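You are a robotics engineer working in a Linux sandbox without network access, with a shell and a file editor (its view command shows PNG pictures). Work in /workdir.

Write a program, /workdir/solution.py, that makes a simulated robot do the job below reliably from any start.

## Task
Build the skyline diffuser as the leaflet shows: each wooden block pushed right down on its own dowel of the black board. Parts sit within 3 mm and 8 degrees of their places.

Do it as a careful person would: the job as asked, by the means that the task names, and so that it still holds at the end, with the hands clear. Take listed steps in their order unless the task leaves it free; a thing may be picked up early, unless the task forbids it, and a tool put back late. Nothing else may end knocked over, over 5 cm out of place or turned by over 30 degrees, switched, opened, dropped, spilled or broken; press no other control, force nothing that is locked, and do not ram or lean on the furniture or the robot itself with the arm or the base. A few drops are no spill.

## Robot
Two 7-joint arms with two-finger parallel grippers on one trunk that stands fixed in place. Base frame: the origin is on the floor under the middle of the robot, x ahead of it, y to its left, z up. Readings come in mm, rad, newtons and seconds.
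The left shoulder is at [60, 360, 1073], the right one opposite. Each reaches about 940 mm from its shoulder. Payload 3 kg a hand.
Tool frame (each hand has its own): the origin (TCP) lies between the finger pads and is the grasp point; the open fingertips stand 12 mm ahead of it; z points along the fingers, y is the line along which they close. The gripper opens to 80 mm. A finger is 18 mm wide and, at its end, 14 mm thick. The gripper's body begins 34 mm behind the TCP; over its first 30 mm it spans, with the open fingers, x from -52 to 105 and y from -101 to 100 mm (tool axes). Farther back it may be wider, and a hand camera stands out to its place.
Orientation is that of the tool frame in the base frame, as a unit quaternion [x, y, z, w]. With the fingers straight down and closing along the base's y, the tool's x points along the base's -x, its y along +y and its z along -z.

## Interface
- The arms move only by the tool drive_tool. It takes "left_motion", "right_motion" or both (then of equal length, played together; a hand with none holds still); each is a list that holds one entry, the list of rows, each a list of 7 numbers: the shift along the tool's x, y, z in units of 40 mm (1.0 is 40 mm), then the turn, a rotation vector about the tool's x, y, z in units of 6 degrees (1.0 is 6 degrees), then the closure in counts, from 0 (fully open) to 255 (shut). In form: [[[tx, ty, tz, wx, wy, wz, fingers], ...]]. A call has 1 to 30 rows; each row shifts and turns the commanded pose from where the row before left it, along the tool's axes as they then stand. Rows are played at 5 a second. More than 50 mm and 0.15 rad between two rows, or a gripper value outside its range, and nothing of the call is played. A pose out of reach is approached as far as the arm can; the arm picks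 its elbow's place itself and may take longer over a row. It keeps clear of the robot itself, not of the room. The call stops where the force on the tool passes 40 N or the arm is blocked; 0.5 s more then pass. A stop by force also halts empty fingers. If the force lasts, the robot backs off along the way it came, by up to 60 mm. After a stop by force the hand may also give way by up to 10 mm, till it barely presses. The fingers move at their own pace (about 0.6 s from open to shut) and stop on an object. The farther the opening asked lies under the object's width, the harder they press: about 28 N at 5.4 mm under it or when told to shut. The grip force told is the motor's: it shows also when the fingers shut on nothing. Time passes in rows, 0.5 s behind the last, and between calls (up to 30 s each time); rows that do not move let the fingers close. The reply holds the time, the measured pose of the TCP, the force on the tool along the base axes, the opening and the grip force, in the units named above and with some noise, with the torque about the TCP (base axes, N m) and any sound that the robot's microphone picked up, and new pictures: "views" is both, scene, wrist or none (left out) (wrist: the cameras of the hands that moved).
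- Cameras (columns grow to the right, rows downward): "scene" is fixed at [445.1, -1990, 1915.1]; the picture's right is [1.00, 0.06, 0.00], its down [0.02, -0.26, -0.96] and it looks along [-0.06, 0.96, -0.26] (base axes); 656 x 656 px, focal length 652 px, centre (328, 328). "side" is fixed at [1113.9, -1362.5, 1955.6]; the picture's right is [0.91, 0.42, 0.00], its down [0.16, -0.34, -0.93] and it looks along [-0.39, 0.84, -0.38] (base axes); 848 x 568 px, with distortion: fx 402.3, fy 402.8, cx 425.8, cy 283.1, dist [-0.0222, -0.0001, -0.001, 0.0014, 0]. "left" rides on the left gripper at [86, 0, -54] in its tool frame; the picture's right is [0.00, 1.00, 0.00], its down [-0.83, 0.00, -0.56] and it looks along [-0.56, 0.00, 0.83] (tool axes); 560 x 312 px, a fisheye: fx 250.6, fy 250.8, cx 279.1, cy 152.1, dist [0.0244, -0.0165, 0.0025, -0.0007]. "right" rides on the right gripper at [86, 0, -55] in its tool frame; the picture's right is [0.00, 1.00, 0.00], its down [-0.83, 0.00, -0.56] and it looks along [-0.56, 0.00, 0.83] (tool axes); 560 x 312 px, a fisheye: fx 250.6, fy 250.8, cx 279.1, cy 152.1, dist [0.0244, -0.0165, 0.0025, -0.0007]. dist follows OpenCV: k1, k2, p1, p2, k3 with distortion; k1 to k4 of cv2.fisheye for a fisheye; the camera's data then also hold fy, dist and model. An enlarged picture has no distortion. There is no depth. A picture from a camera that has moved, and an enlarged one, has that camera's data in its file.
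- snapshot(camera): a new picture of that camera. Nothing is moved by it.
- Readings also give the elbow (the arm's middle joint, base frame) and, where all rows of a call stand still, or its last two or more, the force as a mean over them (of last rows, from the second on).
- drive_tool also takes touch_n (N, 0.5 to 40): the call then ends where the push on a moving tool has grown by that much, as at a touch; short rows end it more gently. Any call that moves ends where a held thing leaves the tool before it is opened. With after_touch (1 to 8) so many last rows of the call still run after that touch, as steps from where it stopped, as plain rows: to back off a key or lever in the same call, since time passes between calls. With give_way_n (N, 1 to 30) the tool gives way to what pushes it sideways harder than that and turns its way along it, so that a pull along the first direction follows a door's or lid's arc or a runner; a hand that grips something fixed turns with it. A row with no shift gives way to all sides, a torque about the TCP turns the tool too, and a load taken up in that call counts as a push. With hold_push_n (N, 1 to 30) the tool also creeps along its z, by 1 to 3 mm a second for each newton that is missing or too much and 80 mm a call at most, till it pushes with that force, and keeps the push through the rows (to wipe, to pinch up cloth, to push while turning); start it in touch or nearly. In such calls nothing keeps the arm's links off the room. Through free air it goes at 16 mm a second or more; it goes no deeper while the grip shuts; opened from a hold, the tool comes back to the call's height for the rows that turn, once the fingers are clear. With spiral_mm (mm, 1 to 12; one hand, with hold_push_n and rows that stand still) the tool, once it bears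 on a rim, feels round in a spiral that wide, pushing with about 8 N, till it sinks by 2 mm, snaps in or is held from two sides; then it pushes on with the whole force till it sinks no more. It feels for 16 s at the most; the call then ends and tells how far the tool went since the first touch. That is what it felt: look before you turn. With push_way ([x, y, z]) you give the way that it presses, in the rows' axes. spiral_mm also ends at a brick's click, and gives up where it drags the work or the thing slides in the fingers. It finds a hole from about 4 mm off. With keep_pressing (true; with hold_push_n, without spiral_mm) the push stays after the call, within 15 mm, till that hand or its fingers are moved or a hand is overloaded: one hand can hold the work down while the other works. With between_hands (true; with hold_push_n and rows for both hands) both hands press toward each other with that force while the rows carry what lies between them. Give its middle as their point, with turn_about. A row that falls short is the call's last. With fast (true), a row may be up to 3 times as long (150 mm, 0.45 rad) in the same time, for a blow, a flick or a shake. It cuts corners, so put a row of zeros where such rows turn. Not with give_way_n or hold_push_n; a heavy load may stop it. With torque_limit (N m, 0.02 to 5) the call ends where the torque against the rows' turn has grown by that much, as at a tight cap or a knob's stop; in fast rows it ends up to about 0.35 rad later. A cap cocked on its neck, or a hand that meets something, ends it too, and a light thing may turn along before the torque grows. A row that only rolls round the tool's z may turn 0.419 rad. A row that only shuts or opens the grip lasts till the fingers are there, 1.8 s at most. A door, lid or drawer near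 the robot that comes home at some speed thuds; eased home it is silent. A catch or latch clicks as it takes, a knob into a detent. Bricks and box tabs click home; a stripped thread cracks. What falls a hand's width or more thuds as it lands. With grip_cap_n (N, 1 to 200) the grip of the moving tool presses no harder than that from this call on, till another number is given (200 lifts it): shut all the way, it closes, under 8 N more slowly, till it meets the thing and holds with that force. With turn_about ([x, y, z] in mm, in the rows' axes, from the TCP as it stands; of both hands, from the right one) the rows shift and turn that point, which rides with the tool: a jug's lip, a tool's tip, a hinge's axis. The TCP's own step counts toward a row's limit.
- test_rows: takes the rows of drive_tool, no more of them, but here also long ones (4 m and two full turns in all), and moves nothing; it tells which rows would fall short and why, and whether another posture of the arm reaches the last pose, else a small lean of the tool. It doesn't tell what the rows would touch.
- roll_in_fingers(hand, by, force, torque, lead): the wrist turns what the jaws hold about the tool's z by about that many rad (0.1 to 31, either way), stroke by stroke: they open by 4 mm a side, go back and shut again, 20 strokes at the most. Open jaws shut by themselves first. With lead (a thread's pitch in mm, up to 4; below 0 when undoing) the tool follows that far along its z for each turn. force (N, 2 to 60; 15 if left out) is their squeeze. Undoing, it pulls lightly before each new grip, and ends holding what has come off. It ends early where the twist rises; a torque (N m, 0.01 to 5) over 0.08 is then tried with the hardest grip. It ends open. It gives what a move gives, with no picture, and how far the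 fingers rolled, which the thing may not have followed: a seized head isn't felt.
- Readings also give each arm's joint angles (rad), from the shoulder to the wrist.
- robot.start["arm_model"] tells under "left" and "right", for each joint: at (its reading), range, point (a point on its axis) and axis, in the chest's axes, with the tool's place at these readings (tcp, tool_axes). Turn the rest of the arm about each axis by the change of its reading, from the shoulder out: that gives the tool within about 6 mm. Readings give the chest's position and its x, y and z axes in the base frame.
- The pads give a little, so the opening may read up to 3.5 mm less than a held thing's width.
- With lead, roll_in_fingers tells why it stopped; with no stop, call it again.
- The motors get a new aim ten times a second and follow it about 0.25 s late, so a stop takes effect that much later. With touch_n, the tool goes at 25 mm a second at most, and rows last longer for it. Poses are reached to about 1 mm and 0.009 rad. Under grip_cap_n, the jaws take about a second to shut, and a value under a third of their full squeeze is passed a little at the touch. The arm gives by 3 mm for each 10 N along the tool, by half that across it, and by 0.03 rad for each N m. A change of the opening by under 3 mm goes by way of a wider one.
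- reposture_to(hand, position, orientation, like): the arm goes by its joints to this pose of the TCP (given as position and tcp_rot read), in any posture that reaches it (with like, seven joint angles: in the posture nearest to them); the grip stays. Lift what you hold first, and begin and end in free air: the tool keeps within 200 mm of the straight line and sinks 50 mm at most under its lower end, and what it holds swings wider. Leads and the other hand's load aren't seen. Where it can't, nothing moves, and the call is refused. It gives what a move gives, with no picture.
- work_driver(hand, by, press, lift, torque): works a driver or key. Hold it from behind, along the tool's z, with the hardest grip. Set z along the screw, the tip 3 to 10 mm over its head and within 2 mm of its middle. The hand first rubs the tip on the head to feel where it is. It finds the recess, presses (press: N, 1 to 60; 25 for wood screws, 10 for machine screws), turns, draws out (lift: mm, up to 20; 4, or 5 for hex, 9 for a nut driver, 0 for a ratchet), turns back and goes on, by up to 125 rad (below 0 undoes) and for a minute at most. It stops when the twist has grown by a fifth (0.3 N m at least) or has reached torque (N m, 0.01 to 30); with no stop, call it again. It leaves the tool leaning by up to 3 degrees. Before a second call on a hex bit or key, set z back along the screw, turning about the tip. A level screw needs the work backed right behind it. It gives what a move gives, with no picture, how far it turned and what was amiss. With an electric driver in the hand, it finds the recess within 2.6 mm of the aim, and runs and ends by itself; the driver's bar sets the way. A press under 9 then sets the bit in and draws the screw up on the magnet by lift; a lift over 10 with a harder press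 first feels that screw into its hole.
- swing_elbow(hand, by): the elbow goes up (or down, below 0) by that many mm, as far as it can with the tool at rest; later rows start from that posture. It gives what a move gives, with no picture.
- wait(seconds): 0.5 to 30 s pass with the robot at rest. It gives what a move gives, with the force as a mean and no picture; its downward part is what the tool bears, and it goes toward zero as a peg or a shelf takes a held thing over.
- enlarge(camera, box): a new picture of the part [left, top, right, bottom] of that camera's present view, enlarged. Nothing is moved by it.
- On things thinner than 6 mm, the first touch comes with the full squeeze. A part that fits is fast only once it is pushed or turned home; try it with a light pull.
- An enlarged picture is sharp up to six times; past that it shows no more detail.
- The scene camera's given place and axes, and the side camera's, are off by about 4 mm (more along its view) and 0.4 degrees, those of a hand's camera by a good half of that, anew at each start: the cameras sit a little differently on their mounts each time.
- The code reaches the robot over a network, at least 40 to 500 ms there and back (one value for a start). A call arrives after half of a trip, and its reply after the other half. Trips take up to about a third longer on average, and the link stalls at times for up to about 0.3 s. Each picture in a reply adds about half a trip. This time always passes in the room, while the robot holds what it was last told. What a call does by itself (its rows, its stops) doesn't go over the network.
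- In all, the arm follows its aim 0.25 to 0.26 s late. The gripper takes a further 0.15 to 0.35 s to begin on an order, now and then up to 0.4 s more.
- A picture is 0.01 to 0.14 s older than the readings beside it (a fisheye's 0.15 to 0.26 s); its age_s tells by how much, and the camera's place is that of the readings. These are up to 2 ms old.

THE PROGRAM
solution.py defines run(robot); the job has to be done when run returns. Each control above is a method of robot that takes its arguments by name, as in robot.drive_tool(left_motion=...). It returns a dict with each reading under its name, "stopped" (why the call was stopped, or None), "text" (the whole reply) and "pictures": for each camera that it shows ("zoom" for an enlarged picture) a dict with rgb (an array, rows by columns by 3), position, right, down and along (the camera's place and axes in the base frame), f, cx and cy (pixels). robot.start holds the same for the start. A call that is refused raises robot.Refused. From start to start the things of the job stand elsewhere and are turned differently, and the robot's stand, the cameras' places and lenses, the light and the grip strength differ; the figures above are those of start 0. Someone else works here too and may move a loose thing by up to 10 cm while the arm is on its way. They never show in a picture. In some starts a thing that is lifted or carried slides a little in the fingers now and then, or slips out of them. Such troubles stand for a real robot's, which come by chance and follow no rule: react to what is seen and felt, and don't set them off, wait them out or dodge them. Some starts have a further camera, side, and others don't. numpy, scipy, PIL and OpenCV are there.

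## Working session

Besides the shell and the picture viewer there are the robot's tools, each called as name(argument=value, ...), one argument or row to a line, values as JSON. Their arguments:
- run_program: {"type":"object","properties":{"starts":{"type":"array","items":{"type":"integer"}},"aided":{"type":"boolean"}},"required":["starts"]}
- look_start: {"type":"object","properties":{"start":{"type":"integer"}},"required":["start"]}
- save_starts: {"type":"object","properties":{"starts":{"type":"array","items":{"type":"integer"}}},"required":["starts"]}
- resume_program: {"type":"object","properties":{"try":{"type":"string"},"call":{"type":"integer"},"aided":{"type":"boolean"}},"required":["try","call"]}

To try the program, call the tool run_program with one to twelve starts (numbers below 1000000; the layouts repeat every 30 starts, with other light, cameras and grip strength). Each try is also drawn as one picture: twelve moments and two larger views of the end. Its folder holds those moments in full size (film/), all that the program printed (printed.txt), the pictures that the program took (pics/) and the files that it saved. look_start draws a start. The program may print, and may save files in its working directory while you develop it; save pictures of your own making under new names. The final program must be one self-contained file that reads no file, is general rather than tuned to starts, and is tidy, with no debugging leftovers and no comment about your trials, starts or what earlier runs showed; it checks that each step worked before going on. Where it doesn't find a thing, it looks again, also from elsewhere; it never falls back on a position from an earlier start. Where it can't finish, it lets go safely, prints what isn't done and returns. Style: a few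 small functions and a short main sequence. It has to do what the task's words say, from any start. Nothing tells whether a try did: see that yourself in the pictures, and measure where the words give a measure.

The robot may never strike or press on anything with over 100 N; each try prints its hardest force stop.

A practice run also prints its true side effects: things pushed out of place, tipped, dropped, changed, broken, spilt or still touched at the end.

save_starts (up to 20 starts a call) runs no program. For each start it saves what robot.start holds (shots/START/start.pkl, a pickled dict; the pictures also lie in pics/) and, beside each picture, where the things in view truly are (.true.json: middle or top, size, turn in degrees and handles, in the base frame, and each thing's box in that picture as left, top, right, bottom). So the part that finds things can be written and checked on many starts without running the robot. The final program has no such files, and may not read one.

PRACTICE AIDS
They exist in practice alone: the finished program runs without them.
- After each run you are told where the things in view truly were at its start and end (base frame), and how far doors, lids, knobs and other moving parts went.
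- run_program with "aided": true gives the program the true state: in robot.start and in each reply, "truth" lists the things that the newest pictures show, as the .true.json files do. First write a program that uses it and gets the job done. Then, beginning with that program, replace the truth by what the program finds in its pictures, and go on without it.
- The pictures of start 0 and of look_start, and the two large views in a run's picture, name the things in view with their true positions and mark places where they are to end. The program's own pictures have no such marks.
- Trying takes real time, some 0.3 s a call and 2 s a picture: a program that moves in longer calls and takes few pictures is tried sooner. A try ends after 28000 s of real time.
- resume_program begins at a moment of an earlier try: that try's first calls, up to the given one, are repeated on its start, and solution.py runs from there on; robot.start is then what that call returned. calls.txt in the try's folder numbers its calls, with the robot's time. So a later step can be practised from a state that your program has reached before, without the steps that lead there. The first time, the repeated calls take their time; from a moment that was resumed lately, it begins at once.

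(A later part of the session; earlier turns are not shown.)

```bash
cd /workdir; cat src/b_vision.py
```

```text
# ---------------------------------------------------------------- pictures

def camera_pose(picture):
    pose = frame(picture["position"])
    pose[:3, :3] = np.column_stack([picture["right"], picture["down"], picture["along"]])
    return pose


class Camera:
    """A hand camera: its nominal place on the tool, its calibration and its colour cast."""

    def __init__(self, place):
        self.place = place
        self.correction = np.eye(4)
        self.grey = None


class View:
    """An undistorted picture of a hand camera."""

    def __init__(self, picture, camera, opening):
        self.camera, self.f = camera, picture["f"]
        self.centre = np.array([picture["cx"], picture["cy"]]) - 0.5
        self.given = camera_pose(picture)
        self.tool = self.given @ inv(camera.place)
        self.rgb = cv2.GaussianBlur(picture["rgb"].astype(np.float32), (0, 0), 0.7)
        self.size = self.rgb.shape[:2]
        self.hand = finger_boxes(self.tool, opening) + [Box.between(self.tool, (-21, -102, -34), (21, 102, -64))]
        if camera.grey is None:
            self.learn_grey()

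    @property
    def pose(self):
        return self.given @ self.camera.correction

    @property
    def eye(self):
        return self.pose[:3, 3]

    def project(self, points):
        local = apply(inv(self.pose), points)
        return self.f * local[..., :2] / np.maximum(local[..., 2:], 1) + self.centre

    def inside(self, pixels, margin=0):
        return ((pixels >= margin) & (pixels <= np.array(self.size[::-1]) - 1 - margin)).all(-1)

    def read(self, image, points):
        """The image's values at these points of the room; zero outside the picture."""
        pixels = self.project(points)
        inside = self.inside(pixels)
        cols, rows = np.moveaxis(np.rint(pixels * inside[..., None]).astype(int), -1, 0)
        return image[rows, cols] * inside.reshape(inside.shape + (1,) * (image.ndim - 2))

    def visible(self, points, boxes, margin=1.5):
        return self.inside(self.project(points), 4) & ~hidden(points, self.eye, self.hand + list(boxes), margin)

    def cover(self, boxes, margin=0):
        """The pixels that these boxes take up."""
        mask = np.zeros(self.size, np.uint8)
        for box in boxes:
            outline = cv2.convexHull(self.project(box.corners(margin)).astype(np.float32))
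            cv2.fillConvexPoly(mask, np.rint(outline).astype(np.int32), 1)
        return mask > 0

    def learn_grey(self):
        """Take the table, the least coloured of what is light on it, as the measure of the light's colour."""
        points = np.array([(x, self.eye[1] + y, TABLE) for x in range(580, 920, 10) for y in range(-300, 301, 10)])
        colours = self.read(self.rgb, points[self.visible(points, [])]) + 1
        colours = colours[colours.sum(1) > 0.7 * np.percentile(colours.sum(1), 75)]
        warmth = colours[:, 0] / colours[:, 2]
        self.camera.grey = np.median(colours[warmth < np.percentile(warmth, 60)], axis=0)

    @cached_property
    def tones(self):
        """Redness, yellowness and lightness, each as a logarithm and relative to the table."""
        red, green, blue = np.moveaxis((cv2.GaussianBlur(self.rgb, (0, 0), 0.8) + 1) / self.camera.grey, -1, 0)
        return np.log(red / green), np.log(green / blue), np.log((red + green + blue) / 3)

    @cached_property
    def paint(self):
        """Which pixels have the colour of each kind of block; bare wood counts as cream."""
        red, yellow, light = self.tones
        teal = red < -0.15
        orange = red + 0.15 * light > 0.42
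        cream = ~teal & ~orange & (yellow > 0.14) & (yellow > 1.5 * red) & (red < 0.3) & (light > -1.6)
        brown = ~orange & ~cream & (red > 0.17)
        return {"cream": cream, "orange": orange, "brown": brown, "teal": teal}

    @cached_property
    def plain(self):
        """The pixels that show neither a block's colour nor the hand."""
        return ~np.any(list(self.paint.values()), axis=0) & ~self.cover(self.hand, 2)


# ---------------------------------------------------------------- fitting outlines to edges

def outline(view, shape, pose, hiders):
    """Visible points on the silhouettes of the shape's solids, and their normals in the picture."""
    points, normals = [], []
    for solid in shape:
        pixels = view.project(apply(pose, solid))
        first = cv2.convexHull(pixels.astype(np.float32), returnPoints=False)[:, 0]
        second = np.roll(first, -1)
        runs = pixels[second] - pixels[first]
        lengths = norm(runs, axis=1) + 1e-9
        ends = np.cumsum(lengths)
        along = np.linspace(0, ends[-1], int(np.clip(ends[-1] / 3, 8, 200)), endpoint=False) + 1e-6
        edge = np.minimum(np.searchsorted(ends, along), len(ends) - 1)
        rest = ((ends[edge] - along) / lengths[edge])[:, None]
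        points.append(solid[first[edge]] * rest + solid[second[edge]] * (1 - rest))
        normals.append(runs[edge][:, ::-1] * (1, -1) / lengths[edge, None])
    points, normals = np.vstack(points), np.vstack(normals)
    seen = view.visible(apply(pose, points), hiders)
    return points[seen], normals[seen]


def contrast(view, pixels, normals, offsets):
    """The strength of the colour step across each normal, at offsets half a pixel apart."""
    offsets = np.r_[offsets[0] - 1, offsets[0] - 0.5, offsets, offsets[-1] + 0.5, offsets[-1] + 1]
    line = pixels[:, None] + normals[:, None] * offsets[:, None]
    tangents = (normals[:, ::-1] * (1, -1))[:, None]
    colours = np.mean([cv2.remap(view.rgb, (line + side * tangents).astype(np.float32), None, cv2.INTER_LINEAR,
                                 borderMode=cv2.BORDER_REPLICATE) for side in (-1.5, 0, 1.5)], axis=0)
    return norm(colours[:, 4:] - colours[:, :-4], axis=2)


def find_edges(view, pixels, normals, reach):
    """How far along its normal each point's edge lies, and a weight that is zero where there is none."""
    offsets = np.arange(-np.ceil(reach) - 0.5, np.ceil(reach) + 0.6, 0.5)
    steps = contrast(view, pixels, normals, offsets)
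    peaks = (steps[:, 1:-1] >= steps[:, :-2]) & (steps[:, 1:-1] > steps[:, 2:])
    best = np.argmax(peaks * np.sqrt(steps[:, 1:-1]) * np.exp(-0.5 * (offsets[1:-1] / reach) ** 2), axis=1)
    rows = np.arange(len(best))
    before, peak, after = steps[rows, best], steps[rows, best + 1], steps[rows, best + 2]
    between = np.clip(0.25 * (before - after) / np.minimum(before - 2 * peak + after, -1e-6), -0.25, 0.25)
    return offsets[best + 1] + between, peaks[rows, best] * np.clip((peak - 3) / 10, 0, 1)


def fit(views, shape, pose, slack, hiders=(), reaches=(4, 3, 2, 1.5, 1, 1), camera_slack=None):
    """Move a shape until its outlines lie on the pictures' edges.

    slack is the doubt about the pose's shift and turn, in its own axes; reaches are how far, in mm,
    edges are sought in each round. With camera_slack the camera is calibrated along with the pose.
    Returns the pose and the share of the outline that lies on an edge.
    """
    doubt = np.maximum(np.r_[slack, camera_slack or [0] * 6], 1e-3)
    moved, share = np.zeros(12), 0
    for reach in reaches:
        rows, misses, weights, hits = [], [], [], []
        for view in views:
            points, normals = outline(view, shape, pose, hiders)
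            if len(points) == 0:
                continue
            to_camera = inv(view.pose) @ pose
            local = apply(to_camera, points)
            scale = view.f / np.median(local[:, 2])
            miss, weight = find_edges(view, view.project(apply(pose, points)), normals, max(reach * scale, 1.5))
            slope = view.f / local[:, 2:] * np.c_[normals, -(normals * local[:, :2]).sum(1) / local[:, 2]]
            own = slope @ to_camera[:3, :3]
            rows.append(np.c_[own, np.radians(np.cross(points, own)), -slope, -np.radians(np.cross(local, slope))])
            misses.append(miss)
            weights.append(np.c_[weight, np.full(len(miss), max(reach * scale / 2, 0.6))])
            hits.append((weight > 0) & (np.abs(miss) < max(0.8 * scale, 1)))
        if not rows:
            return pose, 0
        rows, misses, (weight, spread) = np.vstack(rows), np.concatenate(misses), np.vstack(weights).T
        step = np.zeros(12)
        for _ in range(4):
            trust = 0.2 * weight / (1 + ((misses - rows @ step) / spread) ** 2) ** 2
            step = np.linalg.solve(rows.T @ (rows * trust[:, None]) + np.diag(doubt ** -2),
                                   rows.T @ (misses * trust) - moved / doubt ** 2)
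        moved += step
        pose = pose @ frame(step[:3], step[3:6])
        if camera_slack:
            views[0].camera.correction = views[0].camera.correction @ frame(step[6:9], step[9:])
        share = np.concatenate(hits).mean()
    return pose, share


# ---------------------------------------------------------------- the board

def board_shape(bare_cells):
    """The top of each rail, and the tip of each dowel that is still bare."""
    profile = ((RAIL_INSIDE, -1.8), (RAIL_INSIDE + 1.8, 0), (BOARD_HALF - 1.8, 0), (BOARD_HALF, -1.8))
    rail = [(x, y, RAIL_TOP - 0.3 + z) for x, z in profile for y in (-90, 90)]
    ring = np.array([(np.cos(a), np.sin(a), 0) for a in np.linspace(0, 2 * np.pi, 16, endpoint=False)])
    dowel = np.vstack([ring * 3.8 + (0, 0, DOWEL_TIP - FLOOR - 1.1), ring * 2.7 + (0, 0, DOWEL_TIP - FLOOR)])
    return [apply(turn, rail) for turn in QUARTER_TURNS] + [dowel + cell_centre(cell) for cell in bare_cells]


def fit_board(views, board, seated, hiders, reaches=(3, 2, 1.5, 1, 1), camera_slack=None):
    """Refine the board's place on the table; seated are the cells that have their block."""
    joints = [Box.between(board @ turn, (80, 80, 0), (104, 104, RAIL_TOP)) for turn in QUARTER_TURNS]
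    blocks = [seated_block(board, cell).box for cell in seated]
    return fit(views, board_shape(CELLS.keys() - seated), board, (10, 10, 0, 0, 0, 5),
               joints + blocks + list(hiders), reaches, camera_slack)


def spot_board(views):
    """Roughly where the board is, by its square of bare wood; which corner is which stays open."""
    xs, ys = np.arange(450, 1050, 2.0), np.arange(-400, 450, 2.0)
    grid = np.stack([*np.meshgrid(xs, ys, indexing="ij"), np.full((len(xs), len(ys)), TABLE + RAIL_TOP)], -1)
    wood = np.mean([view.read(view.paint["cream"], grid) for view in views], axis=0).astype(np.float32)
    across = np.stack(np.meshgrid(*[np.arange(-160, 161, 2.0)] * 2, indexing="ij"), -1)
    best = (-np.inf, None)
    for yaw in range(-45, 45, 2):
        out = np.abs(across @ level((0, 0, 0), yaw)[:2, :2]).max(-1)
        rails, beside = (out > 85) & (out < 99), (out > 70) & (out < 82) | (out > 102) & (out < 114)
        match = cv2.filter2D(wood, -1, rails / rails.sum() - beside / beside.sum(), borderType=cv2.BORDER_CONSTANT)
        if match.max() > best[0]:
            i, j = np.unravel_index(match.argmax(), match.shape)
            best = (match.max(), level((xs[i], ys[j], TABLE), yaw))
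    return best[1]


def plate_shine(views, board):
    """How much brighter and yellower than the black floor the plate's cell looks."""
    points = apply(board, [cell_centre(PLATE) + (x, y, 0) for x in (-12, 12) for y in (-12, 0, 12)])
    return np.mean([np.median(view.read(view.tones[1] + view.tones[2] + 1, points)) for view in views])


# ---------------------------------------------------------------- the blocks

def resting_poses(kind):
    """The orientations in which a block can stand or lie, each with the height of its middle."""
    standing = [level((0, 0, HEIGHT[kind] / 2), yaw) for yaw in range(0, 90, 10)]
    lying = [level((0, 0, WIDTH / 2), yaw) @ frame(turn=(0, 90, 0)) for yaw in range(0, 180, 10)]
    return standing + lying


def evidence(view, kind, known):
    """+1 where the picture shows this colour and nothing known explains it, -1 where it shows no block."""
    return (view.paint[kind] & ~view.cover(known + view.hand, 1.5)).astype(np.int8) - view.plain


def agreement(views, block, hiders):
    """The shares of the block's visible faces that have its colour and that have no block's colour."""
    grid = np.array([p for p in itertools.product((-1, -0.7, 0, 0.7, 1), repeat=3) if np.sum(np.abs(p) == 1) == 1])
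    points, normals = apply(block.pose, grid * block.half), np.trunc(grid) @ block.pose[:3, :3].T
    own, plain = [], []
    for view in views:
        rays = view.eye - points
        seen = ((normals * rays).sum(1) > 0.25 * norm(rays, axis=1)) & view.visible(points, hiders, 0.5)
        own.extend(view.read(view.paint[block.kind], points[seen]))
        plain.extend(view.read(view.plain, points[seen]))
    return (np.mean(own), np.mean(plain)) if len(own) >= 4 else (0, 0)


def guess_blocks(views, kind, known, count=4):
    """The likeliest few poses of one more block of this kind, from its colour alone."""
    maps = [evidence(view, kind, known) for view in views]
    half = Block(kind, np.eye(4)).half
    lattice = np.array([p for p in itertools.product((-1, 0, 1), repeat=3) if np.sum(np.abs(p)) >= 2])
    grid = np.stack(np.meshgrid(np.arange(*WORK_X, 4), np.arange(*WORK_Y, 4), TABLE + 3), -1).reshape(-1, 3)

    def tally(points):
        return np.array([view.read(image, points) for view, image in zip(views, maps)])

    guesses, middles = [], {}
    for rest in resting_poses(kind):
        if rest[2, 3] not in middles:
            votes = tally(grid + rest[:3, 3])
            middles[rest[2, 3]] = grid[((votes > 0).sum(0) >= 2) & ((votes < 0).sum(0) <= len(views) // 4)]
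        places = middles[rest[2, 3]]
        within = tally(places[:, None] + apply(rest, lattice * (half - 2))).mean(2).sum(0)
        around = (tally(places[:, None] + apply(rest, lattice * (half + 6))) > 0).mean(2).sum(0)
        scores = within - around
        guesses += [(scores[i], shifted(rest, places[i])) for i in np.argsort(-scores)[:20] if scores[i] > 0.3]
    chosen = []
    for _, pose in sorted(guesses, key=lambda guess: -guess[0]):
        if all(norm((pose - other)[:3, 3]) > 12 or norm(turn_between(pose, other)) > 15 for other in chosen):
            chosen.append(pose)
        if len(chosen) == count:
            break
    return [Block(kind, pose) for pose in chosen]


def next_block(views, kind, known):
    """One more block of this kind that the known boxes do not account for, or None."""
    found = []
    for block in guess_blocks(views, kind, known):
        block.pose, share = fit(views, block.shape, block.pose, (6, 6, 6, 2, 2, 10), known)
        own, plain = agreement(views, block, known)
        if share > 0.4 and own > 0.5 and plain < 0.2 and gaps([block.box], known).min() > -4:
            found.append((share + own - plain, block))
    return max(found, key=lambda pair: pair[0])[1] if found else None
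```

```bash
cd /workdir; cat src/c_arm.py
```

```text
# ---------------------------------------------------------------- the arms

class Mishap(Exception):
    """A step did not work out; the table has to be looked at again."""


class Arm:
    """One arm with its gripper and camera. aim is the pose that it was last told to take."""

    def __init__(self, robot, side):
        self.robot, self.side = robot, side
        self.read(robot.start)
        self.aim = self.pose
        self.fingers = 0
        self.holding = False
        self.shoulder = np.add(robot.start["chest position"], robot.start["arm_model"][side]["point"][1])
        self.camera = Camera(inv(self.pose) @ camera_pose(robot.start["pictures"][side]))

    def read(self, reply):
        self.pose = frame(reply[f"{self.side}_position"])
        self.pose[:3, :3] = Rotation.from_quat(reply[f"{self.side}_tcp_rot"]).as_matrix()
        self.opening = reply[f"{self.side}_grip_width"]

    def twist(self, tool):
        """How far the hand is turned from the arm's own direction, in the sense of its last joint."""
        turned = heading(tool[:3, 1]) - 90 - heading(tool[:3, 3] - self.shoulder)
        return wrap(SIDES[self.side] * turned + 45) - 45

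    def spare_reach(self, tool):
        """How much farther the wrist could be from the shoulder with the tool in this pose."""
        along = tool[:3, 2]
        out = tool[:3, 3] - 207 * along - self.shoulder
        return 719 - np.hypot(out @ along, norm(np.cross(out, along)) - 88)

    def between(self, start, end, step):
        """Poses along a straight move, on which the hand turns the way that its last joint allows."""
        swing = wrap(heading(end[:3, 3] - self.shoulder) - heading(start[:3, 3] - self.shoulder))
        yaw = SIDES[self.side] * (self.twist(end) - self.twist(start)) + swing
        tilt = turn_between(start, level((0, 0, 0), -yaw) @ end)
        shift = end[:3, 3] - start[:3, 3]
        count = int(np.ceil(max(norm(shift) / step, (abs(yaw) + norm(tilt)) / 7.5, 1)))
        upright = frame(-start[:3, 3]) @ start
        return [level(start[:3, 3] + part * shift, part * yaw) @ upright @ frame(turn=part * tilt)
                for part in np.arange(1, count + 1) / count]

    def rows(self, poses):
        return [[*np.round((inv(last) @ pose)[:3, 3] / 40, 6).tolist(),
                 *np.round(turn_between(last, pose) / 6, 5).tolist(), self.fingers]
                for last, pose in zip([self.aim] + poses, poses)]

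    def route(self, goals, step):
        return [pose for start, end in zip([self.aim, *goals], goals) for pose in self.between(start, end, step)]

    def play(self, poses, **options):
        """Drive through these poses; returns why the call was stopped, if it was."""
        reply = self.robot.drive_tool(**{f"{self.side}_motion": [self.rows(poses)]}, **options)
        self.read(reply)
        self.aim = poses[-1]
        if self.holding and not 30 < self.opening < 48:
            self.holding = False
            self.aim = self.pose
            raise Mishap("a block slipped out of the fingers")
        return reply["stopped"]

    def trust_reading(self):
        """Bring aim within the arm's usual error of where the tool really is."""
        off = self.aim[:3, 3] - self.pose[:3, 3]
        turned = np.clip(turn_between(self.pose, self.aim), -0.45, 0.45)
        self.aim = shifted(self.pose, np.clip(off, -0.9, 0.9)) @ frame(turn=turned)

    def go(self, *goals, step=35, **options):
        """Move straight from goal to goal; returns why the move was stopped, if it was."""
        poses = self.route(goals, step) + [goals[-1]]
        for first in range(0, len(poses), 30):
            stopped = self.play(poses[first:first + 30], **options)
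            if stopped:
                self.aim = self.pose
                return stopped
        self.trust_reading()
        return None

    def move(self, *goals, step=35):
        """A move through free air, which has to arrive."""
        stopped = self.go(*goals, step=step)
        if stopped or norm((self.pose - goals[-1])[:3, 3]) > 8:
            raise Mishap(f"the {self.side} arm did not arrive: {stopped or 'out of reach'}")

    def rise(self, z):
        return at_height(self.aim, max(z, self.aim[2, 3]))

    def can_follow(self, *goals):
        poses = self.route(goals, 100)
        poses = poses[::-1][::len(poses) // 30 + 1][::-1]
        return "fall short" not in self.robot.test_rows(**{f"{self.side}_motion": [self.rows(poses)]})["text"]

    def push_down(self, force, rows=5, **options):
        down = (self.aim[:3, :3].T @ (0, 0, -1)).round(4).tolist()
        self.play([self.aim] * rows, hold_push_n=force, push_way=down, **options)
        self.aim = self.pose

    def open(self, opening):
        self.holding = False
        self.fingers = round(255 * (1 - opening / 80))
        self.play([self.aim] * 2)

    def shut(self):
        self.fingers = 255
        self.play([self.aim] * 3)

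    def look(self, half_width=190):
        """A sharp picture of the middle of the camera's field."""
        box = [280 - half_width, max(156 - half_width, 0), 280 + half_width, min(156 + half_width, 312)]
        return View(self.robot.enlarge(camera=self.side, box=box)["pictures"]["zoom"], self.camera, self.opening)


# ---------------------------------------------------------------- choosing grips

APPROACH_OPENING, RELEASE_OPENING = 50, 45
LEAST_GAP = 1.5
FURNITURE = [Box.between(np.eye(4), (300, -900, 600), (1300, 900, TABLE)),
             Box.between(np.eye(4), (WORK_X[1] + 5, -900, TABLE), (1300, 900, TABLE + 70)),
             Box.between(np.eye(4), (WORK_X[1] + 45, -900, TABLE), (1300, 900, TABLE + 280))]


def grips(kind):
    """Ways to hold a block, each as its cost and the tool's pose in the block's frame."""
    half = HEIGHT[kind] / 2
    ways = [(0.3 * abs(lean) + 1.5 * (8 - depth) + 2 * back, pointing_down((-back, 0, half - depth), 0, lean))
            for lean in (-10, 0, 10, 20, 30) for depth in (8, 5, 2) for back in (0, 4)]
    ways += [(40 + 0.1 * abs(z), pointing_down((0, 0, z), 0, sign * lean))
             for sign in (-1, 1) for lean in range(45, 181, 15) for z in (half - 12, 0, 12 - half)]
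    block = [Block(kind, np.eye(4)).box]
    return [(cost, grip) for cost, grip in ways if gaps(hand_boxes(grip, WIDTH + 10), block).min() > 3]


GRIPS = {kind: grips(kind) for kind in HEIGHT}


def tool_cost(arm, tool, opening, obstacles):
    """How awkward a tool pose is for this arm; infinite if it is out of reach or would hit something."""
    reach = min(arm.spare_reach(tool), arm.spare_reach(at_height(tool, TABLE + 240)) + 5)
    twist = arm.twist(tool)
    if tool[2, 2] > -0.49 or reach < 8 or not -170 < twist < 105:
        return np.inf
    gap = gaps(hand_boxes(tool, opening), obstacles).min()
    if gap < LEAST_GAP:
        return np.inf
    return 4 * max(7 - gap, 0) + 0.5 * max(35 - reach, 0) + 0.08 * abs(twist) + 30 * max(tool[2, 2] + 0.8, 0)


def holds(arms, block, obstacles, opening=APPROACH_OPENING):
    """For each arm and grip with which this block can be held where it is: the cost and the tool's pose."""
    near = FURNITURE + [box for box in obstacles if norm((box.pose - block.pose)[:2, 3]) < 230 + norm(box.half[:2])]
    found = {}
    for index, (cost, grip) in enumerate(GRIPS[block.kind]):
        tools = [block.pose @ turn @ grip for turn in QUARTER_TURNS]
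        tools = [tool for tool in tools if tool[2, 2] < -0.49]
        for arm, tool in itertools.product(arms, tools):
            total = cost / 2 + tool_cost(arm, tool, opening, near)
            if total < found.get((arm, index), (np.inf,))[0]:
                found[arm, index] = (total, tool)
    return found


@dataclass
class Carry:
    """One trip of a block in one grip: to a cell of the board, or else to a place on the table."""
    cost: float
    arm: Arm
    block: Block
    pick: np.ndarray
    put: np.ndarray
    cell: tuple = None


def carries(block, picks, puts, cell=None):
    """The trips that the holds at both ends allow, cheapest first."""
    shared = picks.keys() & puts.keys()
    trips = [Carry(picks[key][0] + puts[key][0], key[0], block, picks[key][1], puts[key][1], cell) for key in shared]
    return sorted(trips, key=lambda trip: trip.cost)
```

```bash
cd /workdir; cat src/d_job.py; cat src/z_dev.py
```

```text
# ---------------------------------------------------------------- what is on the table

class Table:
    """What is known about the board and the blocks."""

    def __init__(self):
        self.board = None
        self.seated = set()
        self.loose = []
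        self.views = []

    def blocks(self, but=None):
        return [seated_block(self.board, cell) for cell in self.seated] + [b for b in self.loose if b is not but]

    def boxes(self, but=None, board_top=DOWEL_TIP):
        return [board_box(self.board, board_top)] + [block.box for block in self.blocks(but)]

    def open_cells(self, kind):
        return [cell for cell in CELLS if CELLS[cell] == kind and cell not in self.seated]

    def skyline(self):
        """The height of the tallest thing."""
        return max([TABLE + DOWEL_TIP] + [block.top for block in self.blocks()])

    def find_board(self, views):
        rough = spot_board(views)
        rough = max((rough @ turn for turn in QUARTER_TURNS), key=lambda board: plate_shine(views, board))
        if self.seated:
            rough = min((rough @ turn for turn in QUARTER_TURNS), key=lambda b: norm(turn_between(b, self.board)))
        board, share = fit_board(views, rough, self.seated, [], (5, 4, 3, 2, 1.5, 1))
        if share < 0.35:
            raise Mishap("the board was not found")
        self.board = board

    def find_blocks(self, views):
        """Find the loose blocks anew."""
        self.views, self.loose = views, []
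        for kind in reversed(HEIGHT):
            for _ in self.open_cells(kind):
                block = next_block(views, kind, self.boxes())
                if block is None:
                    break
                self.loose.append(block)
        for block in self.loose:
            block.pose, _ = fit(views, block.shape, block.pose, (3, 3, 3, 2, 2, 4), self.boxes(block), (2, 1.5, 1))

    def confirm(self, view, target):
        """Refine the blocks around the target in a close picture; they all have to be where they were."""
        for block in self.loose:
            if norm((block.pose - target.pose)[:2, 3]) > 130:
                continue
            slack = np.abs(block.pose[:3, :3].T @ [(3, 0), (3, 0), (0.5, 4)])
            pose, share = fit([view], block.shape, block.pose, slack.T.ravel(), self.boxes(block))
            if share > 0.5:
                block.pose = pose
            own, plain = agreement([view], block, self.boxes(block))
            if plain > 0.4 or block is target and (share < 0.4 or own < 0.4):
                raise Mishap(f"a {block.kind} block is not where it was")

    def is_bare(self, place):
        """Whether the pictures show only the table top around this place."""
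        points = np.array([(place[0] + x, place[1] + y, TABLE) for x in range(-40, 41, 8) for y in range(-40, 41, 8)])
        shown, bare = np.zeros(len(points), bool), np.zeros(len(points), bool)
        for view in self.views:
            seen = view.visible(points, self.boxes())
            shown |= seen
            bare |= seen & view.read(view.plain & (view.tones[2] > -0.55), points)
        return shown.mean() > 0.8 and bare[shown].mean() > 0.98

    def free_places(self, block):
        """Roomy places on the table for this block, the nearest and roomiest first."""
        places = np.array([(x, y) for x in range(WORK_X[0] + 65, WORK_X[1] - 80, 35) for y in range(*WORK_Y, 35)])
        posts = [Box(frame((*place, TABLE + 20)), np.array([0, 0, 20])) for place in places]
        room = gaps(posts, self.boxes(block)).min(1)
        order = np.argsort(0.1 * norm(places - block.pose[:2, 3], axis=1) - np.minimum(room, 130))
        return [places[i] for i in order if room[i] > 55 and self.is_bare(places[i])]


# ---------------------------------------------------------------- deciding on the next trip

def seat_holds(arms, table, cell):
    return holds(arms, seated_block(table.board, cell), table.boxes(board_top=RAIL_TOP), RELEASE_OPENING)


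def direct_trips(arms, table, kind):
    """Trips straight to a dowel, with blocks and cells paired so that the most of them can go that way."""
    blocks, cells = [block for block in table.loose if block.kind == kind], table.open_cells(kind)
    picks = [holds(arms, block, table.boxes(block)) for block in blocks]
    puts = [seat_holds(arms, table, cell) for cell in cells]
    trips = [[carries(block, pick, put, cell) for cell, put in zip(cells, puts)] for block, pick in zip(blocks, picks)]
    sideways = [[abs(block.pose[1, 3] - apply(table.board, cell_centre(cell))[1]) for cell in cells] for block in blocks]
    costs = np.array([[some[0].cost if some else 1000 for some in line] for line in trips]) + np.square(sideways) / 1e4
    pairs = sorted(zip(*linear_sum_assignment(costs)), key=lambda pair: costs[pair])
    return [trip for i, j in pairs for trip in trips[i][j][:4]]


def stopovers(arms, table, block, goals):
    """Trips to a free place from which the block can get to one of the goal holds; any place if there are none."""
    picks = holds(arms, block, table.boxes(block))
    for place in table.free_places(block)[:40] if picks else []:
        for yaw in (0, 30, 60):
            there = Block(block.kind, level((*place, TABLE + HEIGHT[block.kind] / 2), yaw))
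            puts = holds(arms, there, table.boxes(block))
            if goals is None or any(puts.keys() & goal.keys() for goal in goals):
                yield from carries(block, picks, puts)[:2]


def blockers(arms, table, block):
    """The loose blocks that are in the way of the least hindered grip on this one."""
    others = [other for other in table.loose if other is not block]
    fixed = [board_box(table.board, DOWEL_TIP)] + [seated_block(table.board, cell).box for cell in table.seated]
    options = []
    for cost, tool in holds(arms, block, fixed).values() if others else []:
        gap = gaps(hand_boxes(tool, APPROACH_OPENING), [other.box for other in others]).min(0)
        options.append((100 * (gap < LEAST_GAP).sum() + cost, [b for b, g in zip(others, gap) if g < LEAST_GAP]))
    return min(options, key=lambda option: option[0])[1] if options else []


def possible_trips(arms, table, kind):
    """Trips that bring this step forward: to a dowel, else by way of the table, else clearing the way."""
    blocks = [block for block in table.loose if block.kind == kind]
    if not blocks:
        raise Mishap(f"a {kind} block was not found")
    yield from direct_trips(arms, table, kind)
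    goals = [seat_holds(arms, table, cell) for cell in table.open_cells(kind)]
    for block in blocks:
        yield from stopovers(arms, table, block, goals)
    for block in blocks:
        for other in blockers(arms, table, block):
            yield from stopovers(arms, table, other, None)


# ---------------------------------------------------------------- the work

class Job:
    def __init__(self, robot):
        self.arms = [Arm(robot, side) for side in SIDES]
        self.table = Table()

    def park(self, arm):
        home = pointing_down((500, 380 * SIDES[arm.side], TABLE + 300))
        if norm((arm.aim - home)[:3, 3]) > 20:
            arm.move(arm.rise(TABLE + 220), home)

    def take_turn(self, arm):
        """Get the other arm out of this one's way."""
        for other in self.arms:
            if other is not arm:
                self.park(other)

    def survey(self):
        """Look over the whole table from six places, and find the board and the loose blocks."""
        views = []
        for arm in self.arms:
            self.take_turn(arm)
            arm.open(80)
            for y in (90, 290, 490):
                arm.move(arm.rise(TABLE + 220), pointing_down((735, y * SIDES[arm.side], TABLE + 330), 0, -5))
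                views.append(arm.look())
        self.table.find_board(views[::3])
        self.table.find_blocks(views)

    def draw_board_near(self):
        """Slide the board toward the robot by its near rail, since the far dowels are out of reach."""
        board = self.table.board
        way = np.array([BOARD_X - board[0, 3], 0, 0])
        arm = self.arms[0 if board[1, 3] > 0 else 1]
        facing = min((board @ turn for turn in QUARTER_TURNS), key=lambda pose: abs(heading(pose[:3, 0])))
        grip = facing @ pointing_down((-(BOARD_HALF + RAIL_INSIDE) / 2, 0, FLOOR + 14), -90 * SIDES[arm.side])
        self.take_turn(arm)
        arm.open(34)
        arm.move(arm.rise(TABLE + 220), at_height(grip, TABLE + 160), shifted(grip, (0, 0, 20)))
        arm.go(shifted(grip, (0, 0, -6)), step=3, touch_n=4)
        arm.move(shifted(arm.aim, (0, 0, 1.5)))
        arm.shut()
        if not 12 < arm.opening < 20:
            raise Mishap("the board's rail was missed")
        arm.go(shifted(arm.aim, way), step=12)
        self.table.board = shifted(board, ((arm.pose - grip)[0, 3], 0, 0))
        arm.open(34)
        arm.move(arm.rise(TABLE + 160))

    def calibrate(self, arm):
        """Find how the camera really sits on the hand, from pictures of the board from several sides."""
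        self.take_turn(arm)
        arm.open(80)
        views = []
        for yaw, lean, back, z in ((-65, 0, 20, 160), (0, 25, 70, 150), (-20, -15, -10, 190), (50, 0, 20, 160)):
            stand = level(self.table.board[:3, 3], yaw * SIDES[arm.side]) @ pointing_down((-back, 0, z), 0, lean)
            arm.move(arm.rise(TABLE + 160), stand)
            views.append(arm.look(150))
        others = [block.box for block in self.table.loose]
        board, share = fit_board(views, self.table.board, self.table.seated, others, (6, 5, 4, 3, 2, 1.5, 1, 1, 1),
                                 camera_slack=(3, 3, 4, 0.4, 0.4, 0.4))
        if share < 0.7:
            arm.camera.correction = np.eye(4)
            raise Mishap("the camera could not be calibrated")
        self.table.board = board

    def over(self, tool, block_bottom):
        """This tool pose, raised until a block held with its bottom at the given height clears everything."""
        lowest = min([block_bottom] + [box.corners()[:, 2].min() for box in hand_boxes(tool, WIDTH)])
        return shifted(tool, (0, 0, self.table.skyline() + 20 - lowest))

    def choose(self, kind):
        for trip in itertools.islice(possible_trips(self.arms, self.table, kind), 40):
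            high = TABLE + 200
            if trip.arm.can_follow(at_height(trip.pick, high), trip.pick, at_height(trip.pick, high),
                                   at_height(trip.put, high), trip.put):
                return trip
        raise Mishap(f"no way was found to handle a {kind} block")

    def pick(self, trip):
        """Look at the block from close by, grip it and lift it; returns its pose in the tool's frame."""
        arm, block = trip.arm, trip.block
        grip = inv(block.pose) @ trip.pick
        self.take_turn(arm)
        arm.open(APPROACH_OPENING)
        above = self.over(trip.pick, trip.pick[2, 3] - 25)
        arm.move(arm.rise(above[2, 3]), at_height(above, max(above[2, 3], arm.aim[2, 3])), above)
        self.table.confirm(arm.look(), block)
        tool = block.pose @ grip
        arm.move(at_height(tool, above[2, 3]), shifted(tool, (0, 0, 45)))
        if arm.go(tool, step=5, touch_n=6) and arm.pose[2, 3] > tool[2, 3] + 3:
            raise Mishap("the hand met something beside the block")
        arm.shut()
        if not 36 < arm.opening < 43:
            raise Mishap("the block was not gripped")
        arm.holding = True
        held = inv(arm.pose) @ block.pose
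        held[1, 3] = 0
        self.table.loose.remove(block)
        arm.move(self.over(arm.aim, block.bottom), step=25)
        return held

    def measure(self, view, kind, held):
        """The block's pose in the tool's frame as a picture shows it; it may have slid or swung."""
        block, found = Block(kind, held), []
        slack = np.abs(held[:3, :3].T @ [(5, 1), (0.7, 6), (5, 1)]).T.ravel()
        for x, z, swing in itertools.product((0, -5, 5), (0, 6, -5, 12), (0, -8, 8)):
            start = view.tool @ frame(turn=(0, swing, 0)) @ shifted(held, (x, 0, z))
            found.append(fit([view], block.shape, start, slack, reaches=(3, 2, 1.5, 1, 0.7)))
            if found[-1][1] > 0.85:
                break
        pose, share = max(found, key=lambda pair: pair[1])
        return inv(view.tool) @ pose, share

    def set_down(self, arm, kind, held, put):
        """Stand the held block on the table with the tool near this pose, and let go."""
        there = Block(kind, put @ held)
        above = self.over(put, there.bottom)
        arm.move(arm.rise(above[2, 3]), above, shifted(put, (0, 0, 15)))
        arm.go(shifted(put, (0, 0, -8)), step=3, touch_n=4)
        there.pose = arm.pose @ held
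        arm.open(APPROACH_OPENING)
        self.table.loose.append(there)
        arm.move(self.over(arm.aim, arm.aim[2, 3] - 25))

    def aim_at(self, trip, held):
        """Look at the held block and the board together; returns held anew and the tool's pose at the seat."""
        arm, table, kind = trip.arm, self.table, trip.block.kind
        facing = level(table.board[:3, 3], heading(trip.put[:3, 1]) - 90)
        stand = shifted(trip.put, np.r_[(apply(facing, (-25, 0, 0)) - trip.put[:3, 3])[:2], 0])
        stand = self.over(stand, TABLE + FLOOR)
        arm.move(arm.rise(stand[2, 3]), stand, step=30)
        view = arm.look(160)
        held, share = self.measure(view, kind, held)
        hiders = [Block(kind, view.tool @ held).box] + [block.box for block in table.loose]
        board, board_share = fit_board([view], table.board, table.seated, hiders)
        if share < 0.5 or board_share < 0.55:
            return held, None
        table.board = board
        tools = [seated_block(board, trip.cell).pose @ turn @ inv(held) for turn in QUARTER_TURNS]
        return held, min(tools, key=lambda tool: norm(turn_between(tool, trip.put)))

    def lower(self, arm, tool, cell):
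        """Feel the held block down between its neighbours and over its dowel; tells whether it got down."""
        beside = [HEIGHT[CELLS[other]] for other in self.table.seated if np.abs(np.subtract(other, cell)).max() == 1]
        rim = max([DOWEL_TIP - FLOOR] + beside)
        arm.move(at_height(tool, arm.aim[2, 3]), shifted(tool, (0, 0, rim + 15)))
        arm.move(shifted(tool, (0, 0, rim + 4)))
        for _ in range(4):
            arm.go(shifted(tool, (0, 0, -4)), step=4, touch_n=8)
            proud = arm.pose[2, 3] - tool[2, 3]
            if proud < 2.5:
                return True
            arm.move(shifted(tool, (0, 0, proud + 4)))
        return False

    def seat(self, trip, held):
        arm, kind = trip.arm, trip.block.kind
        for _ in range(4):
            held, tool = self.aim_at(trip, held)
            if tool is None or not self.lower(arm, tool, trip.cell):
                continue
            arm.push_down(15)
            view = arm.look(160)
            held, _ = self.measure(view, kind, held)
            if norm((view.tool @ held - seated_block(self.table.board, trip.cell).pose)[:3, 3]) < 3:
                arm.open(RELEASE_OPENING)
                self.table.seated.add(trip.cell)
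                arm.move(self.over(arm.aim, arm.aim[2, 3] - 25))
                return
        self.set_down(arm, kind, held, trip.pick)
        raise Mishap(f"a {kind} block would not go on its dowel")

    def advance(self, kind):
        """Make one trip toward having all blocks of this kind on the board."""
        trip = self.choose(kind)
        held = self.pick(trip)
        if trip.cell:
            self.seat(trip, held)
        else:
            self.set_down(trip.arm, trip.block.kind, held, trip.put)

    def recover(self):
        for arm in self.arms:
            if arm.fingers == 255:
                arm.open(APPROACH_OPENING)
            arm.go(arm.rise(TABLE + 220))
        self.survey()


def run(robot):
    job = Job(robot)
    job.survey()
    job.draw_board_near()
    for arm in job.arms:
        job.calibrate(arm)
    mishaps = 0
    for kind in HEIGHT:
        while job.table.open_cells(kind):
            try:
                job.advance(kind)
            except Mishap as mishap:
                print(mishap)
                mishaps += 1
                if mishaps > 3:
                    return
                job.recover()
    for arm in job.arms:
        job.park(arm)


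# ================= development wrapper (not part of the solution) =================
import time as _time, traceback as _tb, pickle as _pk, builtins as _bi
np.set_printoptions(precision=1, suppress=True, linewidth=170)
_LOG = []
def _log(*a): _LOG.append(' '.join(str(x) for x in a))
def _p(T): return f'{np.round(T[:3,3],1)} y{heading(T[:3,0]):.1f} t{np.degrees(np.arccos(np.clip(abs(T[2,2]),-1,1))):.1f}'
_N = dict(calls=0, t=0, pic=0)
_VIEWS = []
def _wrap(owner, name, after):
    f = getattr(owner, name) if owner is not None else globals()[name]
    def g(*a, **k):
        r = f(*a, **k); after(r, *a, **k); return r
    if owner is None: globals()[name] = g
    else: setattr(owner, name, g)
class _Robot:
    def __init__(s, r): s.r = r; s.start = r.start; s.Refused = r.Refused
    def __getattr__(s, n):
        f = getattr(s.r, n)
        def g(**k):
            r = f(**k); _N['calls'] += 1; _N['t'] = r.get('t', _N['t'])
            extra = [l for l in r['text'].split('\n') if not l.startswith(('left_', 'right_', 'chest', 't:', 'left joints', 'right joints', 'stopped in', 'every row', 'stops so', 'truth'))]
            if n == 'drive_tool':
                h = 'left' if 'left_motion' in k else 'right'
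                _log(f"   c{_N['calls']} {_N['t']} {h[0]} {r[h+'_position']} F{r[h+'_force']} w{r[h+'_grip_width']} g{r[h+'_gripper_force']}", {a: b for a, b in k.items() if 'motion' not in a and a != 'push_way'} or '', ('STOP ' + r['stopped'][:110].replace('the force on the tool changed by as much as was asked','touch')[:90]) if r['stopped'] else '', extra or '')
            elif n == 'test_rows' and extra: _log(f"   c{_N['calls']} test", extra[0][:200])
            return r
        return g
def _look(v, arm, *a):
    v.n = _N['pic']; _N['pic'] += 1; v.marks = []; _VIEWS.append(v); _log(f"   c{_N['calls']} look #{v.n} {arm.side[0]}")
_wrap(Arm, 'look', _look)
def _overlay(v, things, name):
    im = np.clip((v.rgb / 255) ** .8 * 275, 0, 255).astype('u1')
    for shape, pose, hid in things:
        pts, _ = outline(v, shape, pose, hid)
        for p in v.project(apply(pose, pts))[::2]: cv2.circle(im, tuple(int(x * 16) for x in p), 10, (0, 255, 0), -1, cv2.LINE_AA, 4)
    cv2.imwrite(f'v{v.n:03d}_{name}.jpg', im[:, :, ::-1])
def _scene(t): return [(b.shape, b.pose, t.boxes(b)) for b in t.loose] + [(board_shape(CELLS.keys() - t.seated), t.board, [b.box for b in t.blocks()])]
def _surv(r, t, views, *a):
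    _log('SURVEY board', _p(t.board), len(t.loose), '+', len(t.seated), '; '.join(f'{b.kind} {_p(b.pose)}' for b in t.loose))
    for v in views: _overlay(v, _scene(t), 'survey')
_wrap(Table, 'find_blocks', _surv)
_wrap(None, 'fit_board', lambda r, views, board, *a, **k: _log('  board', _p(r[0]), 'share %.2f' % r[1], 'moved', (r[0] - board)[:2, 3]))
_wrap(Job, 'calibrate', lambda r, j, arm: _log('CALIB', arm.side, arm.camera.correction[:3, 3], np.round(turn_between(np.eye(4), arm.camera.correction), 2).tolist()))
_wrap(Job, 'choose', lambda t, *a: _log('TRIP', t.arm.side, t.block.kind, _p(t.block.pose), '->', t.cell, 'cost %.0f' % t.cost, 'pick', _p(t.pick), 'put', _p(t.put)))
def _conf(r, t, v, b): _log('  close', _p(b.pose)); _overlay(v, _scene(t), 'close')
_wrap(Table, 'confirm', _conf)
def _meas(r, j, v, kind, held, *a):
    _log('  held', r[0][:3, 3], 'change', (r[0] - held)[:3, 3], held[:3,:3] @ turn_between(held, r[0]), 'share %.2f' % r[1], 'world', _p(v.tool @ r[0])); _overlay(v, [(Block(kind, held).shape, v.tool @ r[0], [])] + _scene(j.table)[-1:], 'held')
    v.held = (kind, held, r[0])
_wrap(Job, 'measure', _meas)
_init = Mishap.__init__
def _mis(s, *a): _init(s, *a); _log('MISHAP', *a)
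Mishap.__init__ = _mis
_run = run
def run(robot):
    t0 = _time.process_time()
    try: _run(_Robot(robot))
    except Exception: _log(_tb.format_exc()); print(_tb.format_exc()[-600:])
    finally:
        _log('cpu', round(_time.process_time() - t0))
        open('log.txt', 'w').write('\n'.join(_LOG) + '\n')
        _pk.dump([dict(n=v.n, given=v.given, corr=v.camera.correction, place=v.camera.place, grey=v.camera.grey, held=getattr(v, 'held', None), hand=np.array([norm((v.hand[0].pose - v.hand[3].pose)[:3, 3]) - 14])) for v in _VIEWS], open('views.pkl', 'wb'))
```

```bash
cd /workdir; wc runs/009_start0/log.txt; grep -n -E "MISHAP|TRIP|SURVEY|CALIB|cpu" runs/009_start0/log.txt | cut -c1-260; echo; grep -n -B8 MISHAP runs/009_start0/log.txt | cut -c1-300 | head -80
```

```text
  301  4027 23548 runs/009_start0/log.txt
18:SURVEY board [786.3 -28.5 740. ] y-2.8 t0.0 15 + 0 teal [851.7 210.6 796.8] y0.0 t0.6; teal [ 870.1 -432.6  799.6] y9.4 t0.4; teal [ 857.6 -361.9  799.9] y10.5 t0.5; teal [ 845.6 -290.7  799.9] y9.5 t0.5; brown [774.8 352.9 788.4] y-0.2 t0.4; brown [848.8 2
38:CALIB left [-0.2 -1.3  2.1] [0.12, -0.01, 0.02]
50:CALIB right [0.5 1.6 2.1] [0.31, 0.14, -0.23]
55:TRIP right cream [ 785.1 -374.2  762.4] y10.2 t0.6 -> (0, 3) cost 34 pick [ 785.  -374.1  775.4] y-169.8 t0.6 put [724.3 -95.5 793. ] y177.1 t0.0
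80:TRIP left cream [775.4 136.6 763.6] y90.1 t0.4 -> None cost 31 pick [775.3 136.7 773.6] y-179.8 t10.1 put [610. 225. 765.] y180.0 t10.0
94:TRIP left cream [608.5 224.2 758.5] y90.0 t0.1 -> (2, 1) cost 12 pick [608.5 224.2 771.5] y180.0 t0.1 put [645.5  -8.4 793. ] y177.1 t0.0
115:MISHAP the left arm did not arrive: out of reach
134:SURVEY board [666.7 -30.7 740. ] y-2.9 t0.0 13 + 2 teal [ 871.4 -430.8  797.6] y10.7 t0.4; teal [847.9 208.5 798.3] y0.4 t0.6; teal [ 858.8 -360.1  797.9] y11.0 t0.3; teal [ 846.6 -289.   797.7] y9.9 t0.3; brown [774.  352.5 785.3] y-0.5 t0.5; brown [ 834.
135:TRIP right cream [ 761.  -231.5  761.2] y9.8 t0.4 -> (3, 2) cost 32 pick [ 761.  -231.4  774.2] y-170.2 t0.4 put [603.5 -48.2 793. ] y177.1 t0.0
156:TRIP left brown [774.  352.5 785.3] y-0.5 t0.5 -> None cost 1 pick [773.7 352.4 817.3] y179.5 t0.5 put [785. 470. 812.] y180.0 t0.0
170:TRIP left cream [773.5 280.6 761.1] y0.2 t0.1 -> (1, 0) cost 33 pick [773.6 280.6 774.1] y-179.8 t0.1 put [689.1  30.8 793. ] y177.1 t0.0
191:MISHAP the left arm did not arrive: out of reach
210:SURVEY board [665.1 -30.6 740. ] y-3.0 t0.0 11 + 4 teal [ 871.6 -430.8  797.3] y10.0 t0.2; teal [ 846.4 -288.9  797.5] y9.9 t0.3; teal [ 858.7 -360.   797.6] y11.0 t0.4; teal [848.3 208.6 798. ] y-0.0 t0.4; brown [ 834.1 -218.2  785.2] y10.7 t0.4; brown [8
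211:TRIP right orange [ 773.5 -301.9  773. ] y9.9 t0.5 -> (0, 2) cost 8 pick [ 773.4 -301.9  792.5] y-170.0 t10.4 put [726.1 -54.5 812. ] y-93.0 t10.0
236:TRIP right orange [ 798.3 -443.7  772.7] y10.5 t0.3 -> (2, 3) cost 7 pick [ 798.2 -443.7  792.2] y-169.5 t10.3 put [641.3 -91.6 812. ] y177.1 t10.0
257:MISHAP the right arm did not arrive: out of reach
277:SURVEY board [666.8 -30.5 740. ] y-3.0 t0.0 9 + 6 teal [ 846.8 -288.7  797.7] y9.7 t0.3; teal [ 871.8 -430.8  797.3] y10.2 t0.2; teal [848.1 208.9 798.3] y90.1 t0.6; teal [ 859.  -359.9  797.9] y10.6 t0.3; brown [ 834.4 -218.   785.5] y10.4 t0.4; brown [84
278:TRIP left orange [774.2 208.9 773.4] y0.5 t0.4 -> (1, 1) cost 13 pick [774.1 208.8 795.9] y-179.6 t10.2 put [688.6 -10.8 815. ] y177.0 t10.0
300:MISHAP the left arm did not arrive: out of reach
301:cpu 93

107-   c93 214.5 l [648.9, -9.1, 828.3] F[0.1, 0.1, 0.4] w39.2 g28.0   
108-   c94 215.8 l [648.8, -9.0, 817.4] F[0.7, -0.5, -1.2] w39.2 g28.4   
109-   c95 218.4 l [650.5, -8.7, 798.2] F[0.0, 1.1, -0.3] w39.2 g27.3 {'touch_n': 8} STOP stopped in row 8 (left hand): touch; the commanded pose now li 
110-   c96 220.4 l [650.8, -8.8, 798.1] F[-5.8, 3.7, 15.3] w39.2 g28.9 {'hold_push_n': 15}  
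111-   c97 look #20 l
112-  held [ 3.9 -0.  18. ] change [ 0.1  0.1 -0.1] [ 0.1 -0.2 -0.3] share 0.99 world [646.7  -8.6 780.1] y87.2 t0.7
113-   c98 223.6 l [650.7, -8.8, 798.1] F[-0.1, 0.3, 0.7] w45.1 g0.0   
114-   c99 225.4 l [650.3, -7.6, 889.5] F[-0.3, 0.1, 0.1] w45.1 g0.1   
115:MISHAP the left arm did not arrive: out of reach
--
183-   c157 360.2 l [688.5, 30.5, 838.3] F[-0.5, 0.3, -0.3] w39.6 g27.7   
184-   c158 361.6 l [688.6, 31.4, 828.2] F[0.6, -0.2, 0.1] w39.6 g28.1   
185-   c159 364.7 l [689.6, 30.9, 794.7] F[0.5, 0.1, 4.5] w39.6 g27.8 {'touch_n': 8}  
186-   c160 366.7 l [689.8, 30.8, 794.5] F[-2.7, 3.7, 13.6] w39.6 g28.1 {'hold_push_n': 15}  
187-   c161 look #33 l
188-  held [-1.3 -0.1 14.5] change [-0. -0. -0.] [0.  0.7 0.2] share 0.97 world [690.7  30.5 780.1] y-2.8 t0.9
189-   c162 370.0 l [689.7, 30.9, 794.5] F[-0.3, -0.4, -0.2] w44.8 g0.1   
190-   c163 371.7 l [687.4, 29.5, 887.4] F[0.4, -0.4, 0.0] w44.8 g0.1   
191:MISHAP the left arm did not arrive: out of reach
--
249-   c212 480.5 r [641.2, -91.6, 857.0] F[-0.6, 0.0, 0.0] w39.7 g27.6   
250-   c213 481.8 r [641.1, -92.1, 844.3] F[-0.1, 0.7, -0.3] w39.7 g28.4   
251-   c214 485.0 r [642.7, -91.5, 810.9] F[0.4, -0.4, 1.0] w39.7 g27.5 {'touch_n': 8} STOP stopped in row 11 (right hand): touch; the commanded pose now  
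252-   c215 487.0 r [642.8, -91.3, 810.8] F[-5.3, -3.1, 15.6] w39.7 g27.9 {'hold_push_n': 15}  
253-   c216 look #45 r
254-  held [ 4.  -0.1 17.3] change [ 0.2 -0.1 -0.1] [0.2 0.  0.1] share 1.00 world [642.  -91.4 793.2] y-2.9 t0.0
255-   c217 489.9 r [642.8, -91.3, 810.7] F[0.2, -0.6, 0.1] w44.7 g0.1   
256-   c218 491.7 r [642.9, -92.7, 887.3] F[-0.8, -0.4, -0.2] w44.7 g0.2   
257:MISHAP the right arm did not arrive: out of reach
--
292-   c248 566.6 l [688.6, -11.5, 885.6] F[-0.1, -0.1, 0.1] w39.5 g28.2   
293-   c249 567.9 l [688.8, -10.2, 873.7] F[-0.8, -0.2, 0.0] w39.5 g27.9   
294-   c250 572.4 l [687.7, -10.3, 815.5] F[0.1, -0.1, 0.9] w39.5 g28.1 {'touch_n': 8} STOP stopped in row 17 (left hand): touch; the commanded pose now l 
295-   c251 574.3 l [688.1, -10.7, 815.2] F[-3.7, 2.7, 14.4] w39.5 g27.2 {'hold_push_n': 15}  
296-   c252 look #54 l
297-  held [ 2.3 -0.2 20.6] change [-1.1 -0.  -1.4] [ 0.1 -4.6 -0. ] share 0.66 world [689.7 -10.9 794.2] y-3.2 t4.8
298-   c253 578.1 l [688.1, -10.5, 815.2] F[-1.3, 0.1, -0.3] w44.6 g0.0   
299-   c254 579.9 l [689.3, -9.3, 887.5] F[-0.8, -0.1, -0.1] w44.6 g0.1   
300:MISHAP the left arm did not arrive: out of reach
```

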